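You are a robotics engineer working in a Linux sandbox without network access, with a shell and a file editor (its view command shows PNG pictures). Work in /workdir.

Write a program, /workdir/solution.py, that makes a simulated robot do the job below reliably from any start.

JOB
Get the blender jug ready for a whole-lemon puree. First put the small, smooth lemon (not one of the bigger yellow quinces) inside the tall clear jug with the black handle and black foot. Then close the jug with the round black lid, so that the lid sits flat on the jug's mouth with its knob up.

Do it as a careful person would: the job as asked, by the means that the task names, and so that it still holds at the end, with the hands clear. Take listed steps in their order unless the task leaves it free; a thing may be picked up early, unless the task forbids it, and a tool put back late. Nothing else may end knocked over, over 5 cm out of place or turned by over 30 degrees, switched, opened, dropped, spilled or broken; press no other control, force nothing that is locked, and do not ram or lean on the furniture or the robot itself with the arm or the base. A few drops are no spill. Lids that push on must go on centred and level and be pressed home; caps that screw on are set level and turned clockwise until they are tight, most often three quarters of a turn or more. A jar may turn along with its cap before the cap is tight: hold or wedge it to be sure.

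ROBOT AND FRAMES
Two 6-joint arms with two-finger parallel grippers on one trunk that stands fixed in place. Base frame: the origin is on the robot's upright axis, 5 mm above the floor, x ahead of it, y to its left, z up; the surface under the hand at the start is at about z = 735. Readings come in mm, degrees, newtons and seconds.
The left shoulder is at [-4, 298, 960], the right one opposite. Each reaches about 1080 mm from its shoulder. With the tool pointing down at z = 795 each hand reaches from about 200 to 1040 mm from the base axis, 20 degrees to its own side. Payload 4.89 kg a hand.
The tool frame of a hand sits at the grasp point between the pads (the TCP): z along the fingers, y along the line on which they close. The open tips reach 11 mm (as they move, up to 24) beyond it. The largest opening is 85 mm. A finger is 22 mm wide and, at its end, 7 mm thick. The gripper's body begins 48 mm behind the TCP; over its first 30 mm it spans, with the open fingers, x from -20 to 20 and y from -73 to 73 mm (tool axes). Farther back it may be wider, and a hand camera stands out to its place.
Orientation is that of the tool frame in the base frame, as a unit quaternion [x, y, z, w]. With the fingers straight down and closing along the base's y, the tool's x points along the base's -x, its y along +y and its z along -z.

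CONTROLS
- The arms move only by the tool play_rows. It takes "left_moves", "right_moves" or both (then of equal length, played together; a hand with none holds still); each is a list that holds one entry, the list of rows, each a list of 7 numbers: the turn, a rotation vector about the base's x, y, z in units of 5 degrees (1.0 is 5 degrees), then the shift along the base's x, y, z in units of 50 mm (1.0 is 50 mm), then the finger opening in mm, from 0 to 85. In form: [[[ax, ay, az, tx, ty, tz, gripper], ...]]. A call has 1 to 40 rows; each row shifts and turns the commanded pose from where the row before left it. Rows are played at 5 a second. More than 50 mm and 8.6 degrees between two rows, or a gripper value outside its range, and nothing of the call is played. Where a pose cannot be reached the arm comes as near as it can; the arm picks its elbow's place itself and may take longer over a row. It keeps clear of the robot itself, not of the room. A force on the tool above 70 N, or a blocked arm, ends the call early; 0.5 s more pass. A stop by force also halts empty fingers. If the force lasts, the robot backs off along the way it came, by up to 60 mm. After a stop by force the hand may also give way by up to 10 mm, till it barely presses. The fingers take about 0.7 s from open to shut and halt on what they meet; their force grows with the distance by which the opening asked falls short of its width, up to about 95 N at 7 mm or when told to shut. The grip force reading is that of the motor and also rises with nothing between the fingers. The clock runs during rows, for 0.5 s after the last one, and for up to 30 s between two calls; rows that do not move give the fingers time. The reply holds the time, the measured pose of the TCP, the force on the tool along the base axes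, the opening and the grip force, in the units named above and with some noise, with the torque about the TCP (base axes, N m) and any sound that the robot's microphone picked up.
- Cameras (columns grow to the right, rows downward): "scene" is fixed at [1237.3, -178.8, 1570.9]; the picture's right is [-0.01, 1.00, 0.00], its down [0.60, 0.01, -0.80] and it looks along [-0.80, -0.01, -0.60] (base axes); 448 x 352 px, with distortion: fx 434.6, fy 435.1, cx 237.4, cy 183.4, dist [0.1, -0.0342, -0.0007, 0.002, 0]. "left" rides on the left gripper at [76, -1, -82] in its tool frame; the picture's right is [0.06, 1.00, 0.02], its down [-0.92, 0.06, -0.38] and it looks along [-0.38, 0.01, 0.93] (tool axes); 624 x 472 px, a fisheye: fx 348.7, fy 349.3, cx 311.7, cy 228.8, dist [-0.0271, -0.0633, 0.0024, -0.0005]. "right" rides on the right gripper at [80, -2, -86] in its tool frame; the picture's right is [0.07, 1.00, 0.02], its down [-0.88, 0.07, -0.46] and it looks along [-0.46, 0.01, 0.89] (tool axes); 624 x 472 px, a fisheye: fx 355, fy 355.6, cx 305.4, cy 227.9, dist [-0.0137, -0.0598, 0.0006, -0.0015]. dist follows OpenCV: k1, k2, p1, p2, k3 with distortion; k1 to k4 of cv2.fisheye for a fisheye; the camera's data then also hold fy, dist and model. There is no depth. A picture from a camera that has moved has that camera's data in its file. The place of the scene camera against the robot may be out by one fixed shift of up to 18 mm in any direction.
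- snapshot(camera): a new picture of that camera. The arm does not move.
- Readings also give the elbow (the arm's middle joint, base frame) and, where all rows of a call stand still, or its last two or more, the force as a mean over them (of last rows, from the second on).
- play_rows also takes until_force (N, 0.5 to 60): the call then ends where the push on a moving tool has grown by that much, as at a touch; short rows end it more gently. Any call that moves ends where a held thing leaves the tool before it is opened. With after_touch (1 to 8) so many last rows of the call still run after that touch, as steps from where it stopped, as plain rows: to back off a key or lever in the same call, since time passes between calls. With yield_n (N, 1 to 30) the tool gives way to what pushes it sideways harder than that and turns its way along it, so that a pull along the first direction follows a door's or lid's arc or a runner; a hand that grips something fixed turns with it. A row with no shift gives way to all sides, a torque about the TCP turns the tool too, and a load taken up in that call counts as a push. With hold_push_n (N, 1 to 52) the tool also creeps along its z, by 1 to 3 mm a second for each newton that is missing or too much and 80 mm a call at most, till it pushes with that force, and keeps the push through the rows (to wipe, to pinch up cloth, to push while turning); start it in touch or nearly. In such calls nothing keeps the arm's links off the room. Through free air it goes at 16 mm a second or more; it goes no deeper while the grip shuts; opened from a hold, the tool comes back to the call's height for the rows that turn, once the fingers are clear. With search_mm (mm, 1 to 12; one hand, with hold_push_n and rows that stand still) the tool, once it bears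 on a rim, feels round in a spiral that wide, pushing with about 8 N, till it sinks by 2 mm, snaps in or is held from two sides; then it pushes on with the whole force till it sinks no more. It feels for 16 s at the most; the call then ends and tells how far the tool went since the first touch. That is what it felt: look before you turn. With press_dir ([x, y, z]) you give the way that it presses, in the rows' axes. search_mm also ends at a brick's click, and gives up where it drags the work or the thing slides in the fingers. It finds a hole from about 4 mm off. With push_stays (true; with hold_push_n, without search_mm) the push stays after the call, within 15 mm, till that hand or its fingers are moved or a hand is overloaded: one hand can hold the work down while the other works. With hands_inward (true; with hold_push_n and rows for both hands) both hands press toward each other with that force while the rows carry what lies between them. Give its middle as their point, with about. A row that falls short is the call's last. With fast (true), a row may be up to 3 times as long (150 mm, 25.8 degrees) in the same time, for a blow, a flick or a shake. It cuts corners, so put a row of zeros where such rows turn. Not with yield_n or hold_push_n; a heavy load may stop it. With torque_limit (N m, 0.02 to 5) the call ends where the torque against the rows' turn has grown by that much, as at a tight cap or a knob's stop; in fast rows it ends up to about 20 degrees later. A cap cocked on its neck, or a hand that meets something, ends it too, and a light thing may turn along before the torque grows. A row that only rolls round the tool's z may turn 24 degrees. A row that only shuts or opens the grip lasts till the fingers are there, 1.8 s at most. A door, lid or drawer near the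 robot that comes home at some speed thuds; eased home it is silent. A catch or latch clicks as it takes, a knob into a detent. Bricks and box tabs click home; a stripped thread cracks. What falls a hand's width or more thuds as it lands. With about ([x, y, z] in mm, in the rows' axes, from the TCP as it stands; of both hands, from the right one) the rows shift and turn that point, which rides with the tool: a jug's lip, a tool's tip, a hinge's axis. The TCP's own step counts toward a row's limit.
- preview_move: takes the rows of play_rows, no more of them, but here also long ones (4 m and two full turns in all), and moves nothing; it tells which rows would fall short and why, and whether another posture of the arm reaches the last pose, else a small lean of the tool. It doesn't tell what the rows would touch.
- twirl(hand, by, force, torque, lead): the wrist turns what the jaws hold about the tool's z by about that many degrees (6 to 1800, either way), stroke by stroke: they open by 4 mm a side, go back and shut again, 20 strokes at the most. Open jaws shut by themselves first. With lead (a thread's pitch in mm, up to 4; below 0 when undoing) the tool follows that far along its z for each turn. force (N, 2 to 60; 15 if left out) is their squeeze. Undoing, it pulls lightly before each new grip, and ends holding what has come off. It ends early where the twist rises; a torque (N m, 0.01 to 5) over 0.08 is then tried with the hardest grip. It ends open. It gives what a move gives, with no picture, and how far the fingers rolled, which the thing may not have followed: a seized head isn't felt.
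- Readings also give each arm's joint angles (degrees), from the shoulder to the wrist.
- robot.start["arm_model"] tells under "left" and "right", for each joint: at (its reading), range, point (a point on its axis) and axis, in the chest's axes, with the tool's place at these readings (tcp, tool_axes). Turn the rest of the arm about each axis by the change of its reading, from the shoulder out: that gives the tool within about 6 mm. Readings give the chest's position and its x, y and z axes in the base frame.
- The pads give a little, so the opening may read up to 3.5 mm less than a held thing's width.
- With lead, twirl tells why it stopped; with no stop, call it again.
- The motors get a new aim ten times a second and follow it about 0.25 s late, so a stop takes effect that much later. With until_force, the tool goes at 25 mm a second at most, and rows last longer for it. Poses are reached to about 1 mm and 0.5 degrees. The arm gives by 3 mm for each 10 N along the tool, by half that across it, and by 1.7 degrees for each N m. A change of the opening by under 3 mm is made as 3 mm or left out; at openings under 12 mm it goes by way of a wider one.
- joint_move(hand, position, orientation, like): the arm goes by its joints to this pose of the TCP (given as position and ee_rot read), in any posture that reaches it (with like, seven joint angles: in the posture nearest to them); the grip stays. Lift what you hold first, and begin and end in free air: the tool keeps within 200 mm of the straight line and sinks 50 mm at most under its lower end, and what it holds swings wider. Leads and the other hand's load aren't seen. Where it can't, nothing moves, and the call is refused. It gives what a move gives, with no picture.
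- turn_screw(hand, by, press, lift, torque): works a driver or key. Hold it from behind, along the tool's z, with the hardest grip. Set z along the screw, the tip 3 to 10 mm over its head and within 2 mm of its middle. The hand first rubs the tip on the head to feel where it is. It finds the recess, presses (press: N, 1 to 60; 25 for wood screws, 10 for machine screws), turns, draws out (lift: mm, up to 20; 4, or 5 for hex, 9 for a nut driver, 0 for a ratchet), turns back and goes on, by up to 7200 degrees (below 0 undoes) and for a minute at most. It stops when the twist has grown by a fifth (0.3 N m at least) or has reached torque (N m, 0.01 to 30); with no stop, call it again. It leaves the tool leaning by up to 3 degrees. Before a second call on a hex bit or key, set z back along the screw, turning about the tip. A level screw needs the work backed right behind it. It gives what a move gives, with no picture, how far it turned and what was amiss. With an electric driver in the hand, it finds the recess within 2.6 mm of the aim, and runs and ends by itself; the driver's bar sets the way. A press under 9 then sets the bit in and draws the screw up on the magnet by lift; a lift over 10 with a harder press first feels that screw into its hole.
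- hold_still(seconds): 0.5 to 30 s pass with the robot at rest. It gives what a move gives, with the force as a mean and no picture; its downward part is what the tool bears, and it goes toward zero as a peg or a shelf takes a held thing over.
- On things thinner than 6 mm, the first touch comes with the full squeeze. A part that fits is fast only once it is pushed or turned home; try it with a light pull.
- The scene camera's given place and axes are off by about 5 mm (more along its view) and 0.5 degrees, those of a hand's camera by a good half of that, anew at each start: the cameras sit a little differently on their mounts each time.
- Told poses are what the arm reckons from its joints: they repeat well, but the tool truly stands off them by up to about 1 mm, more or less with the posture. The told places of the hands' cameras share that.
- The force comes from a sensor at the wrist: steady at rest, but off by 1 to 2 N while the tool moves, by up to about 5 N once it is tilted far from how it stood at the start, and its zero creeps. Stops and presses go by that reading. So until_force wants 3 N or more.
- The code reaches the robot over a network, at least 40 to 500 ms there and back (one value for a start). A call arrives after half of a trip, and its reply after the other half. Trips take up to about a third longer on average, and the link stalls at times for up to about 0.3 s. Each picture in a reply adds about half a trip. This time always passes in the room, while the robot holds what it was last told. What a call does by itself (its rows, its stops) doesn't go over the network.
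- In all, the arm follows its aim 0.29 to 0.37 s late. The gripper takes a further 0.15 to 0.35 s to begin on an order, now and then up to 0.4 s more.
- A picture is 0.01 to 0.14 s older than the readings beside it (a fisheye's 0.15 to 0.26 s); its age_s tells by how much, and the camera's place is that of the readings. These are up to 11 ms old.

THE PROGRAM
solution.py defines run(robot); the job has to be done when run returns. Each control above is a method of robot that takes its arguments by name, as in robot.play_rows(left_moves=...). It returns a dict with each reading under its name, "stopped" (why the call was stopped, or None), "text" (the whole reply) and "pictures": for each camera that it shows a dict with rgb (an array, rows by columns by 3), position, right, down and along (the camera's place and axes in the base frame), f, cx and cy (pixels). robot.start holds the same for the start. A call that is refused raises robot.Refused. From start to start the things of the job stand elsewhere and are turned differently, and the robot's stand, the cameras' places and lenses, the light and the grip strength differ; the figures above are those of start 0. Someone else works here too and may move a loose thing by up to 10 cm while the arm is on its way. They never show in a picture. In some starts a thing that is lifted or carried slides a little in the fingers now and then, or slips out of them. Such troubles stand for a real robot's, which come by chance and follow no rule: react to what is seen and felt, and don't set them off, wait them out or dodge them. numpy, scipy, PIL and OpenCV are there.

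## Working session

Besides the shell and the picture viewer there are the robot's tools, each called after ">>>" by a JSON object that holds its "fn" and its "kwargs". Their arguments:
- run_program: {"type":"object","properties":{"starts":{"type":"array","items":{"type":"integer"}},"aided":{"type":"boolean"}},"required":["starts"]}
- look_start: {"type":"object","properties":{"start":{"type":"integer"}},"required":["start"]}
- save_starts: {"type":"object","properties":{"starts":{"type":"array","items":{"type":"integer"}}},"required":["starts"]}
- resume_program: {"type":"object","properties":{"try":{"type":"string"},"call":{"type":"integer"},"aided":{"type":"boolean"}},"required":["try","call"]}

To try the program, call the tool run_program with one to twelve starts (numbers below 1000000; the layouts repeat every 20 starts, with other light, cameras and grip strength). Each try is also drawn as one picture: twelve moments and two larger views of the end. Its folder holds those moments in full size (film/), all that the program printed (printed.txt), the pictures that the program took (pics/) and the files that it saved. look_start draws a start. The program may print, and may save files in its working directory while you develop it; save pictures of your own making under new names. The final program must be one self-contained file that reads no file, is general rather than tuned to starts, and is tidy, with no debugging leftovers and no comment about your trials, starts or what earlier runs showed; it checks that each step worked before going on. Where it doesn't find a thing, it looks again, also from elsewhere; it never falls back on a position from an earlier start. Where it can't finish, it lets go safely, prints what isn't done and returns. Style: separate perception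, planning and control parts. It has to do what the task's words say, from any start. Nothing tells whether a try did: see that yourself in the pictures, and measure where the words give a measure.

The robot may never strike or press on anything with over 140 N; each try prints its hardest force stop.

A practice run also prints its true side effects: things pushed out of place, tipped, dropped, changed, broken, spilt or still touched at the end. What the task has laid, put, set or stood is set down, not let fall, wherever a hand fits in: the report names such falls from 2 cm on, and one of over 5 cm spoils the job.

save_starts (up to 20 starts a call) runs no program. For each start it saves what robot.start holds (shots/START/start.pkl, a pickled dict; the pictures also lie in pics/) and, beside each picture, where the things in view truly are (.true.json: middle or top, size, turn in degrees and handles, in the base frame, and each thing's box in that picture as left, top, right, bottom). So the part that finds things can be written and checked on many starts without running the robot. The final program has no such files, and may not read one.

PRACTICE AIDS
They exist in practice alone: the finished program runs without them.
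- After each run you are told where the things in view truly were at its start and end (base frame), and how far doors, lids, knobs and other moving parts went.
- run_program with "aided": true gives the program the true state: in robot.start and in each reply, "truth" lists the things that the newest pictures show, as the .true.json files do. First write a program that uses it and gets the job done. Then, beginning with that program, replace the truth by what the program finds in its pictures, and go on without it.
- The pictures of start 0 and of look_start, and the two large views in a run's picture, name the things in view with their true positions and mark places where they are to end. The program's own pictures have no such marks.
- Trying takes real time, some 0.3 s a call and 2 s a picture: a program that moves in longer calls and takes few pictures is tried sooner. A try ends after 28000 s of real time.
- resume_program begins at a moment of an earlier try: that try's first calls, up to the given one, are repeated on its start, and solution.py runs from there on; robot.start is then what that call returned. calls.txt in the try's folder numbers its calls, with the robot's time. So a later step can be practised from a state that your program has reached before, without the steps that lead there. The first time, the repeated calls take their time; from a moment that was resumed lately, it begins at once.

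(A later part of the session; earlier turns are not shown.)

>>> {"fn": "run_program", "kwargs": {"starts": [250,251,252,253,254,255,256,257,258,259]}}

```text
start 250: the program ran to its end; ended at 244 s after 128 calls; force stops 0; side effects: none; picture: runs/057_start250/film.png
truly, at the start (base frame, mm): lemon middle [745.0, -431.0, 749.0], turned -93.0 degrees; blender jug middle [576.0, 24.0, 817.0], turned -161.0 degrees; blender lid middle [491.0, 212.0, 739.0], turned 178.0 degrees; screw cap middle [643.0, 277.0, 852.0], turned 1.0 degrees; stock bottle middle [643.0, 277.0, 790.0], turned 1.0 degrees; pink rose middle [464.0, -290.0, 788.0], turned -93.0 degrees; red rose middle [445.0, -323.0, 791.0], turned -93.0 degrees; evening primrose flower middle [489.0, -323.0, 785.0], turned -91.0 degrees; mallow flower middle [516.0, -310.0, 774.0], turned -92.0 degrees; measuring jug middle [752.0, 238.0, 792.0], turned 118.0 degrees; mint sprig middle [523.0, -318.0, 758.0], turned -94.0 degrees; short yarrow sprig middle [457.0, -312.0, 754.0], turned -93.0 degrees; thyme sprig middle [538.0, -349.0, 754.0], turned -93.0 degrees; lemon balm sprig middle [516.0, -352.0, 762.0], turned -92.0 degrees; pink yarrow sprig middle [444.0, -365.0, 755.0], turned -93.0 degrees
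truly, at the end (base frame, mm): lemon middle [584.0, 49.0, 774.0], turned -9.0 degrees; blender jug middle [576.0, 23.0, 817.0], turned -160.0 degrees; blender lid middle [598.0, 31.0, 920.0], turned 168.0 degrees; open primrose flower middle [451.0, -453.0, 802.0], turned -93.0 degrees; mixing beaker middle [448.0, -449.0, 801.0], turned -155.0 degrees; peppermint sprig middle [441.0, -446.0, 790.0], turned -93.0 degrees; jar lid middle [456.0, 545.0, 766.0], turned -131.0 degrees; mortar middle [475.0, 429.0, 768.0], turned -57.0 degrees; lid middle [555.0, 530.0, 794.0], turned -35.0 degrees; red rose middle [445.0, -323.0, 791.0], turned -93.0 degrees; wooden spoon middle [470.0, -756.0, 877.0], turned 26.0 degrees; evening primrose flower middle [489.0, -323.0, 785.0], turned -91.0 degrees; white yarrow sprig middle [461.0, -381.0, 764.0], turned -91.0 degrees; salve jar middle [456.0, 545.0, 745.0], turned -131.0 degrees; pink rose middle [464.0, -290.0, 788.0], turned -93.0 degrees; pink yarrow sprig middle [444.0, -365.0, 755.0], turned -93.0 degrees
truly, parts that move: lid safety pin slides from 0 (shut) to 5 (open) mm: -0 at the start, -0 to -0 on the way, -0 at the end; spray button slides from 0 (shut) to 5 (open) mm: -0 at the start, -0 to -0 on the way, -0 at the end; dial turns from 0 (shut) to 355 (open) degrees: 0 at the start, 0 to 0 on the way, 0 at the end
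Trouble: the left hand has lost what it held.
Done: the lemon is in the jug and the lid sits flat on its mouth.

start 251: the program ran to its end; ended at 215 s after 118 calls; force stops 0; side effects: none; picture: runs/057_start251/film.png
truly, at the start (base frame, mm): lemon middle [691.0, -438.0, 708.0], turned -95.0 degrees; blender jug middle [465.0, 41.0, 778.0], turned -90.0 degrees; blender lid middle [465.0, 226.0, 698.0], turned -81.0 degrees; measuring jug middle [720.0, 244.0, 750.0], turned 130.0 degrees; pink rose middle [408.0, -283.0, 748.0], turned -95.0 degrees; evening primrose flower middle [433.0, -317.0, 745.0], turned -93.0 degrees; mallow flower middle [462.0, -304.0, 734.0], turned -95.0 degrees; red rose middle [388.0, -315.0, 750.0], turned -95.0 degrees; mortar middle [452.0, 428.0, 721.0], turned -81.0 degrees; screw cap middle [703.0, 2.0, 795.0], turned -177.0 degrees; pestle middle [608.0, 420.0, 698.0], turned -110.0 degrees
truly, at the end (base frame, mm): lemon middle [468.0, 43.0, 735.0], turned 13.0 degrees; blender jug middle [465.0, 40.0, 778.0], turned -90.0 degrees; blender lid middle [465.0, 62.0, 884.0], turned -92.0 degrees; open primrose flower middle [389.0, -450.0, 763.0], turned -95.0 degrees; mixing beaker middle [386.0, -445.0, 762.0], turned -157.0 degrees; peppermint sprig middle [379.0, -442.0, 751.0], turned -95.0 degrees; wooden spoon middle [397.0, -761.0, 832.0], turned 23.0 degrees; mortar middle [452.0, 428.0, 721.0], turned -81.0 degrees; red rose middle [388.0, -315.0, 750.0], turned -95.0 degrees; jar lid middle [447.0, 585.0, 722.0], turned -139.0 degrees; bunch of leaves middle [386.0, -445.0, 706.0], turned -95.0 degrees; evening primrose flower middle [433.0, -317.0, 745.0], turned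 -93.0 degrees; white yarrow sprig middle [402.0, -376.0, 724.0], turned -94.0 degrees; lid middle [578.0, 533.0, 748.0], turned -56.0 degrees; marigold sprig middle [425.0, -375.0, 721.0], turned -94.0 degrees; pink rose middle [408.0, -283.0, 748.0], turned -95.0 degrees
truly, parts that move: spray button slides from 0 (shut) to 4 (open) mm: -0 at the start, -0 to -0 on the way, -0 at the end; dial turns from 0 (shut) to 355 (open) degrees: 0 at the start, 0 to 0 on the way, 0 at the end; lid safety pin slides from 0 (shut) to 5 (open) mm: -0 at the start, -0 to -0 on the way, -0 at the end
Trouble: the lid has moved.
Done: the lemon is in the jug and the lid sits flat on its mouth.

start 252: the program ran to its end; ended at 774 s after 351 calls; force stops 0; side effects: none; picture: runs/057_start252/film.png
truly, at the start (base frame, mm): lemon middle [699.0, -419.0, 703.0], turned -95.0 degrees; blender jug middle [649.0, 9.0, 772.0], turned -7.0 degrees; blender lid middle [499.0, 210.0, 693.0], turned -175.0 degrees; measuring jug middle [736.0, 240.0, 746.0], turned 147.0 degrees; quince middle [660.0, -518.0, 706.0], turned -135.0 degrees; leafy quince middle [734.0, -454.0, 718.0], turned -94.0 degrees; loose thyme stalk middle [622.0, -392.0, 687.0], turned -95.0 degrees; crumpled tissue middle [666.0, -292.0, 703.0]; plastic stopper middle [639.0, -347.0, 690.0], turned -95.0 degrees; screw cap middle [736.0, -787.0, 935.0], turned -148.0 degrees; open primrose flower middle [403.0, -432.0, 757.0], turned -95.0 degrees; evening primrose flower middle [445.0, -301.0, 739.0], turned -93.0 degrees; mallow flower middle [473.0, -288.0, 729.0], turned -95.0 degrees; wilted primrose flower middle [444.0, -363.0, 723.0], turned -104.0 degrees;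 glass jar middle [695.0, -623.0, 732.0], turned -145.0 degrees; lemon balm sprig middle [471.0, -331.0, 717.0], turned -93.0 degrees
truly, at the end (base frame, mm): lemon middle [699.0, -419.0, 703.0], turned -95.0 degrees; blender jug middle [649.0, 9.0, 772.0], turned -7.0 degrees; blender lid middle [499.0, 210.0, 693.0], turned -175.0 degrees; open primrose flower middle [403.0, -432.0, 757.0], turned -95.0 degrees; wooden spoon middle [411.0, -737.0, 825.0], turned 24.0 degrees; mixing beaker middle [399.0, -427.0, 756.0], turned -157.0 degrees; peppermint sprig middle [392.0, -424.0, 745.0], turned -95.0 degrees
truly, parts that move: dial turns from 0 (shut) to 355 (open) degrees: 0 at the start, 0 to 0 on the way, 0 at the end; spray button slides from 0 (shut) to 5 (open) mm: -0 at the start, -0 to -0 on the way, -0 at the end
Trouble: the jug is not in sight.
Trouble: the jug is not in sight.
Trouble: the jug is not in sight.
Trouble: the jug is not in sight.
Trouble: the jug is not in sight.
Trouble: the jug is not in sight.
Trouble: the jug is not in sight.
Trouble: the jug is not in sight.
Trouble: the jug is not in sight.
Trouble: the jug is not in sight.
Not done: the lemon is not in the jug, and the jug is not closed.

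start 253: the program ran to its end; ended at 218 s after 118 calls; force stops 0; side effects: none; picture: runs/057_start253/film.png
truly, at the start (base frame, mm): lemon middle [796.0, -267.0, 760.0], turned -85.0 degrees; blender jug middle [466.0, 159.0, 827.0], turned -145.0 degrees; blender lid middle [453.0, 343.0, 750.0], turned -9.0 degrees; pink rose middle [503.0, -168.0, 799.0], turned -85.0 degrees; red rose middle [489.0, -202.0, 802.0], turned -85.0 degrees; evening primrose flower middle [532.0, -196.0, 795.0], turned -83.0 degrees; jar lid middle [648.0, 275.0, 851.0], turned -86.0 degrees; mint sprig middle [564.0, -187.0, 768.0], turned -86.0 degrees; short yarrow sprig middle [500.0, -190.0, 765.0], turned -85.0 degrees; open primrose flower middle [513.0, -329.0, 813.0], turned -85.0 degrees; thyme sprig middle [584.0, -216.0, 764.0], turned -84.0 degrees; lemon balm sprig middle [562.0, -220.0, 773.0], turned -84.0 degrees; pink yarrow sprig middle [493.0, -243.0, 766.0], turned -85.0 degrees; white yarrow sprig middle [512.0, -257.0, 775.0], turned -83.0 degrees; rosemary sprig middle [555.0, -246.0, 767.0], turned -83.0 degrees; rosebud sprig middle [551.0, -250.0, 775.0], turned -82.0 degrees
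truly, at the end (base frame, mm): lemon middle [486.0, 194.0, 786.0], turned 0.0 degrees; blender jug middle [466.0, 159.0, 827.0], turned -145.0 degrees; blender lid middle [486.0, 173.0, 929.0], turned 22.0 degrees; wooden spoon middle [572.0, -622.0, 888.0], turned 33.0 degrees; mortar middle [417.0, 549.0, 778.0], turned -77.0 degrees; open primrose flower middle [513.0, -329.0, 813.0], turned -85.0 degrees; mixing beaker middle [509.0, -325.0, 812.0], turned -147.0 degrees; peppermint sprig middle [502.0, -323.0, 801.0], turned -85.0 degrees; wide cooking pot middle [595.0, -596.0, 838.0], turned -85.0 degrees; jar lid middle [379.0, 673.0, 778.0], turned -69.0 degrees; salve jar middle [379.0, 673.0, 756.0], turned -69.0 degrees; jar lid middle [648.0, 275.0, 851.0], turned -86.0 degrees; left heat knob middle [497.0, -679.0, 759.0], turned to 0.0 degrees (shut 0.0, open 130.0); pestle middle [599.0, 539.0, 751.0], turned -91.0 degrees
truly, parts that move: left heat knob turns from 0 (shut) to 130 (open) degrees: 0 at the start, 0 to 0 on the way, 0 at the end; lid safety pin slides from 0 (shut) to 5 (open) mm: -0 at the start, -0 to -0 on the way, -0 at the end; spray button slides from 0 (shut) to 5 (open) mm: -0 at the start, -0 to -0 on the way, -0 at the end; dial turns from 0 (shut) to 355 (open) degrees: 0 at the start, 0 to 0 on the way, 0 at the end
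Trouble: the lid has moved.
Done: the lemon is in the jug and the lid sits flat on its mouth.

start 254: the program ran to its end; ended at 1002 s after 496 calls; force stops 0; side effects: none; picture: runs/057_start254/film.png
truly, at the start (base frame, mm): lemon middle [702.0, -344.0, 774.0], turned -87.0 degrees; blender jug middle [352.0, 52.0, 842.0], turned 93.0 degrees; blender lid middle [353.0, 278.0, 764.0], turned -122.0 degrees; evening primrose flower middle [438.0, -262.0, 809.0], turned -85.0 degrees; pink rose middle [409.0, -232.0, 814.0], turned -87.0 degrees; red rose middle [394.0, -267.0, 816.0], turned -87.0 degrees; mint sprig middle [470.0, -254.0, 782.0], turned -88.0 degrees; thyme sprig middle [489.0, -283.0, 779.0], turned -87.0 degrees; lemon balm sprig middle [467.0, -288.0, 787.0], turned -86.0 degrees; short yarrow sprig middle [405.0, -255.0, 779.0], turned -87.0 degrees; rosemary sprig middle [459.0, -313.0, 781.0], turned -85.0 degrees; rosebud sprig middle [456.0, -317.0, 788.0], turned -85.0 degrees; open primrose flower middle [413.0, -396.0, 827.0], turned -87.0 degrees; oval grater middle [553.0, -214.0, 768.0], turned -99.0 degrees; pink yarrow sprig middle [397.0, -309.0, 780.0], turned -87.0 degrees; white yarrow sprig middle [415.0, -323.0, 788.0], turned -85.0 degrees
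truly, at the end (base frame, mm): lemon middle [702.0, -344.0, 774.0], turned -87.0 degrees; blender jug middle [352.0, 52.0, 842.0], turned 93.0 degrees; blender lid middle [353.0, 278.0, 764.0], turned -122.0 degrees; wooden spoon middle [463.0, -694.0, 905.0], turned 31.0 degrees; open primrose flower middle [413.0, -396.0, 827.0], turned -87.0 degrees; screw cap middle [617.0, 466.0, 884.0], turned -48.0 degrees; mixing beaker middle [409.0, -392.0, 826.0], turned -149.0 degrees; peppermint sprig middle [402.0, -389.0, 815.0], turned -87.0 degrees; lid middle [479.0, 605.0, 821.0], turned -130.0 degrees; mortar middle [399.0, 511.0, 789.0], turned -58.0 degrees; wide cooking pot middle [488.0, -668.0, 854.0], turned -87.0 degrees
truly, parts that move: lid safety pin slides from 0 (shut) to 5 (open) mm: -0 at the start, -0 to -0 on the way, -0 at the end; spray button slides from 0 (shut) to 5 (open) mm: -0 at the start, -0 to -0 on the way, -0 at the end; right heat knob turns from 0 (shut) to 130 (open) degrees: 0 at the start, 0 to 0 on the way, 0 at the end; left heat knob turns from 0 (shut) to 130 (open) degrees: 0 at the start, 0 to 0 on the way, 0 at the end
Trouble: the jug is not in sight.
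Trouble: the jug is not in sight.
Trouble: the jug is not in sight.
Trouble: the jug is not in sight.
Trouble: the jug is not in sight.
Trouble: the jug is not in sight.
Trouble: the jug is not in sight.
Trouble: the jug is not in sight.
Trouble: the jug is not in sight.
Trouble: the jug is not in sight.
Not done: the lemon is not in the jug, and the jug is not closed.

start 255: the program ran to its end; ended at 229 s after 119 calls; force stops 0; side effects: none; picture: runs/057_start255/film.png
truly, at the start (base frame, mm): lemon middle [762.0, -461.0, 728.0], turned -93.0 degrees; blender jug middle [555.0, 41.0, 802.0], turned -10.0 degrees; blender lid middle [565.0, 257.0, 717.0], turned 163.0 degrees; pink rose middle [455.0, -305.0, 769.0], turned -94.0 degrees; evening primrose flower middle [483.0, -340.0, 767.0], turned -92.0 degrees; red rose middle [435.0, -340.0, 772.0], turned -93.0 degrees; mallow flower middle [513.0, -326.0, 755.0], turned -93.0 degrees
truly, at the end (base frame, mm): lemon middle [534.0, 20.0, 757.0], turned 35.0 degrees; blender jug middle [555.0, 41.0, 802.0], turned -10.0 degrees; blender lid middle [531.0, 44.0, 915.0], turned -176.0 degrees; open primrose flower middle [440.0, -483.0, 786.0], turned -93.0 degrees; peppermint sprig middle [429.0, -475.0, 773.0], turned -93.0 degrees; mixing beaker middle [436.0, -478.0, 785.0], turned -156.0 degrees; red rose middle [435.0, -340.0, 772.0], turned -93.0 degrees; evening primrose flower middle [483.0, -340.0, 767.0], turned -92.0 degrees; mortar middle [501.0, 491.0, 740.0], turned -103.0 degrees; pink rose middle [455.0, -305.0, 769.0], turned -94.0 degrees; white yarrow sprig middle [451.0, -404.0, 744.0], turned -91.0 degrees; pink yarrow sprig middle [433.0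, -386.0, 735.0], turned -93.0 degrees; marigold sprig middle [477.0, -402.0, 741.0], turned -91.0 degrees; rosebud sprig middle [496.0, -402.0, 743.0], turned -91.0 degrees; mallow flower middle [513.0, -326.0, 755.0], turned -93.0 degrees; rosemary sprig middle [499.0, -399.0, 735.0], turned -92.0 degrees
truly, parts that move: spray button slides from 0 (shut) to 4 (open) mm: -0 at the start, -0 to -0 on the way, -0 at the end; lid safety pin slides from 0 (shut) to 5 (open) mm: -0 at the start, -0 to -0 on the way, -0 at the end
Trouble: the lid has moved.
Done: the lemon is in the jug and the lid sits flat on its mouth.

start 256: the program ran to its end; ended at 165 s after 87 calls; force stops 0; side effects: none; picture: runs/057_start256/film.png
truly, at the start (base frame, mm): lemon middle [782.0, -417.0, 852.0], turned -91.0 degrees; blender jug middle [546.0, 28.0, 927.0], turned -91.0 degrees; blender lid middle [514.0, 248.0, 842.0], turned 134.0 degrees; pink rose middle [470.0, -274.0, 896.0], turned -91.0 degrees; red rose middle [452.0, -310.0, 899.0], turned -91.0 degrees; evening primrose flower middle [500.0, -308.0, 891.0], turned -88.0 degrees; mallow flower middle [529.0, -293.0, 880.0], turned -91.0 degrees; short yarrow sprig middle [465.0, -298.0, 858.0], turned -91.0 degrees; pink yarrow sprig middle [452.0, -356.0, 859.0], turned -91.0 degrees; mint sprig middle [536.0, -302.0, 862.0], turned -92.0 degrees; white yarrow sprig middle [471.0, -373.0, 869.0], turned -88.0 degrees; thyme sprig middle [553.0, -334.0, 859.0], turned -90.0 degrees; lid middle [676.0, 383.0, 904.0], turned 34.0 degrees; bottle cap middle [458.0, -201.0, 831.0], turned -91.0 degrees; lemon balm sprig middle [530.0, -339.0, 867.0], turned -90.0 degrees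; open primrose flower middle [463.0, -452.0, 911.0], turned -91.0 degrees
truly, at the end (base frame, mm): lemon middle [522.0, 50.0, 882.0], turned -12.0 degrees; blender jug middle [546.0, 28.0, 927.0], turned -91.0 degrees; blender lid middle [546.0, 53.0, 1039.0], turned 121.0 degrees; open primrose flower middle [463.0, -452.0, 911.0], turned -91.0 degrees; peppermint sprig middle [452.0, -445.0, 898.0], turned -91.0 degrees; mixing beaker middle [459.0, -448.0, 910.0], turned -153.0 degrees; red rose middle [452.0, -310.0, 899.0], turned -91.0 degrees; mortar middle [514.0, 472.0, 871.0], turned -47.0 degrees; wooden spoon middle [495.0, -781.0, 996.0], turned 28.0 degrees; lid middle [583.0, 596.0, 904.0], turned -79.0 degrees; jar lid middle [417.0, 668.0, 873.0], turned -60.0 degrees; evening primrose flower middle [500.0, -308.0, 891.0], turned -88.0 degrees; pink rose middle [470.0, -274.0, 896.0], turned -91.0 degrees; white yarrow sprig middle [471.0, -373.0, 869.0], turned -88.0 degrees; pink yarrow sprig middle [452.0, -356.0, 859.0], turned -91.0 degrees; marigold sprig middle [496.0, -370.0, 866.0], turned -89.0 degrees
truly, parts that move: lid safety pin slides from 0 (shut) to 5 (open) mm: -0 at the start, -0 to -0 on the way, -0 at the end; spray button slides from 0 (shut) to 6 (open) mm: -0 at the start, -0 to -0 on the way, -0 at the end
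Done: the lemon is in the jug and the lid sits flat on its mouth.

start 257: the program ran to its end; ended at 158 s after 87 calls; force stops 0; side effects: none; picture: runs/057_start257/film.png
truly, at the start (base frame, mm): lemon middle [741.0, -408.0, 799.0], turned -92.0 degrees; blender jug middle [629.0, 70.0, 869.0], turned 175.0 degrees; blender lid middle [556.0, 275.0, 789.0], turned -19.0 degrees; pink rose middle [454.0, -269.0, 840.0], turned -92.0 degrees; red rose middle [436.0, -302.0, 843.0], turned -92.0 degrees; evening primrose flower middle [480.0, -301.0, 836.0], turned -89.0 degrees; short yarrow sprig middle [448.0, -291.0, 805.0], turned -92.0 degrees; mint sprig middle [514.0, -296.0, 808.0], turned -93.0 degrees; bottle cap middle [444.0, -201.0, 780.0], turned -92.0 degrees; pink yarrow sprig middle [435.0, -345.0, 806.0], turned -92.0 degrees
truly, at the end (base frame, mm): lemon middle [665.0, 81.0, 826.0], turned -9.0 degrees; blender jug middle [629.0, 70.0, 869.0], turned 175.0 degrees; blender lid middle [653.0, 67.0, 973.0], turned -20.0 degrees; open primrose flower middle [444.0, -434.0, 853.0], turned -92.0 degrees; mixing beaker middle [440.0, -430.0, 852.0], turned -154.0 degrees; peppermint sprig middle [433.0, -427.0, 841.0], turned -92.0 degrees; jar lid middle [601.0, 533.0, 895.0], turned 120.0 degrees; wooden spoon middle [466.0, -741.0, 933.0], turned 26.0 degrees; mortar middle [492.0, 483.0, 817.0], turned -122.0 degrees; red rose middle [436.0, -302.0, 843.0], turned -92.0 degrees; evening primrose flower middle [480.0, -301.0, 836.0], turned -89.0 degrees; white yarrow sprig middle [452.0, -361.0, 814.0], turned -90.0 degrees; pink rose middle [454.0, -269.0, 840.0], turned -92.0 degrees; marigold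 sprig middle [475.0, -359.0, 812.0], turned -91.0 degrees; pink yarrow sprig middle [435.0, -345.0, 806.0], turned -92.0 degrees; wide cooking pot middle [493.0, -717.0, 881.0], turned -92.0 degrees
truly, parts that move: spray button slides from 0 (shut) to 5 (open) mm: -0 at the start, -0 to -0 on the way, -0 at the end; dial turns from 0 (shut) to 355 (open) degrees: 0 at the start, 0 to 0 on the way, 0 at the end; lid safety pin slides from 0 (shut) to 5 (open) mm: -0 at the start, -0 to -0 on the way, -0 at the end
Done: the lemon is in the jug and the lid sits flat on its mouth.

start 258: the program ran to its end; ended at 222 s after 118 calls; force stops 0; side effects: none; picture: runs/057_start258/film.png
truly, at the start (base frame, mm): lemon middle [759.0, -480.0, 772.0], turned -94.0 degrees; blender jug middle [515.0, 55.0, 848.0], turned -176.0 degrees; blender lid middle [595.0, 248.0, 761.0], turned 85.0 degrees; pink rose middle [446.0, -317.0, 814.0], turned -94.0 degrees; evening primrose flower middle [474.0, -353.0, 812.0], turned -92.0 degrees; mallow flower middle [505.0, -339.0, 800.0], turned -94.0 degrees; red rose middle [425.0, -353.0, 817.0], turned -94.0 degrees; mint sprig middle [512.0, -349.0, 781.0], turned -95.0 degrees; short yarrow sprig middle [439.0, -341.0, 777.0], turned -94.0 degrees; clover sprig middle [441.0, -359.0, 772.0], turned -94.0 degrees; thyme sprig middle [529.0, -384.0, 776.0], turned -93.0 degrees; lemon balm sprig middle [504.0, -386.0, 787.0], turned -93.0 degrees; pink yarrow sprig middle [422.0, -400.0, 779.0], turned -94.0 degrees; white yarrow sprig middle [441.0, -418.0, 788.0], turned -91.0 degrees; rosemary sprig middle [491.0, -414.0, 779.0], turned -92.0 degrees; patterned bowl middle [471.0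, -379.0, 768.0], turned -94.0 degrees
truly, at the end (base frame, mm): lemon middle [520.0, 70.0, 800.0], turned 9.0 degrees; blender jug middle [515.0, 55.0, 848.0], turned -176.0 degrees; blender lid middle [540.0, 56.0, 964.0], turned 68.0 degrees; open primrose flower middle [429.0, -500.0, 832.0], turned -94.0 degrees; peppermint sprig middle [418.0, -491.0, 818.0], turned -94.0 degrees; mixing beaker middle [425.0, -495.0, 830.0], turned -156.0 degrees; red rose middle [425.0, -353.0, 817.0], turned -94.0 degrees; evening primrose flower middle [474.0, -353.0, 812.0], turned -92.0 degrees; pink rose middle [446.0, -317.0, 814.0], turned -94.0 degrees; bunch of leaves middle [425.0, -495.0, 769.0], turned -94.0 degrees; white yarrow sprig middle [441.0, -418.0, 788.0], turned -91.0 degrees; mortar middle [503.0, 509.0, 785.0], turned -70.0 degrees; pink yarrow sprig middle [422.0, -400.0, 779.0], turned -94.0 degrees; marigold sprig middle [467.0, -417.0, 785.0], turned -92.0 degrees; rosebud sprig middle [487.0, -417.0, 787.0], turned -92.0 degrees; mallow flower middle [505.0, -339.0, 800.0], turned -94.0 degrees
truly, parts that move: lid safety pin slides from 0 (shut) to 5 (open) mm: -0 at the start, -0 to -0 on the way, -0 at the end; spray button slides from 0 (shut) to 5 (open) mm: -0 at the start, -0 to -0 on the way, -0 at the end
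Trouble: the lid has moved.
Done: the lemon is in the jug and the lid sits flat on its mouth.

start 259: the program ran to its end; ended at 189 s after 87 calls; force stops 0; side effects: none; picture: runs/057_start259/film.png
truly, at the start (base frame, mm): lemon middle [718.0, -277.0, 697.0], turned -83.0 degrees; blender jug middle [453.0, 96.0, 765.0], turned -83.0 degrees; blender lid middle [352.0, 292.0, 688.0], turned 102.0 degrees; measuring jug middle [637.0, 369.0, 733.0], turned 168.0 degrees; screw cap middle [637.0, 542.0, 780.0], turned -106.0 degrees; lid middle [750.0, 660.0, 925.0], turned -83.0 degrees; stock bottle middle [637.0, 542.0, 728.0], turned -106.0 degrees; pestle middle [500.0, 533.0, 689.0], turned -133.0 degrees; pink rose middle [423.0, -193.0, 736.0], turned -86.0 degrees
truly, at the end (base frame, mm): lemon middle [471.0, 118.0, 723.0], turned 16.0 degrees; blender jug middle [453.0, 96.0, 765.0], turned -83.0 degrees; blender lid middle [451.0, 119.0, 867.0], turned 97.0 degrees; wooden spoon middle [503.0, -639.0, 818.0], turned 35.0 degrees; open primrose flower middle [435.0, -346.0, 750.0], turned -83.0 degrees; wide cooking pot middle [526.0, -612.0, 772.0], turned -83.0 degrees; mixing beaker middle [431.0, -343.0, 749.0], turned -145.0 degrees; peppermint sprig middle [424.0, -341.0, 738.0], turned -83.0 degrees; mortar middle [354.0, 579.0, 711.0], turned -101.0 degrees; lid middle [465.0, 636.0, 737.0], turned -143.0 degrees; screw cap middle [637.0, 542.0, 780.0], turned -106.0 degrees; pestle middle [500.0, 533.0, 689.0], turned -133.0 degrees; lavender oil bottle middle [465.0, 636.0, 706.0], turned -143.0 degrees; jar lid middle [269.0, 662.0, 712.0], turned -74.0 degrees; red rose middle [408.0, -220.0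, 738.0], turned -83.0 degrees; white yarrow sprig middle [433.0, -274.0, 712.0], turned -82.0 degrees
truly, parts that move: spray button slides from 0 (shut) to 5 (open) mm: -0 at the start, -0 to -0 on the way, -0 at the end; lid safety pin slides from 0 (shut) to 5 (open) mm: -0 at the start, -0 to -0 on the way, -0 at the end; left heat knob turns from 0 (shut) to 130 (open) degrees: 0 at the start, 0 to 0 on the way, 0 at the end
Done: the lemon is in the jug and the lid sits flat on its mouth.
```

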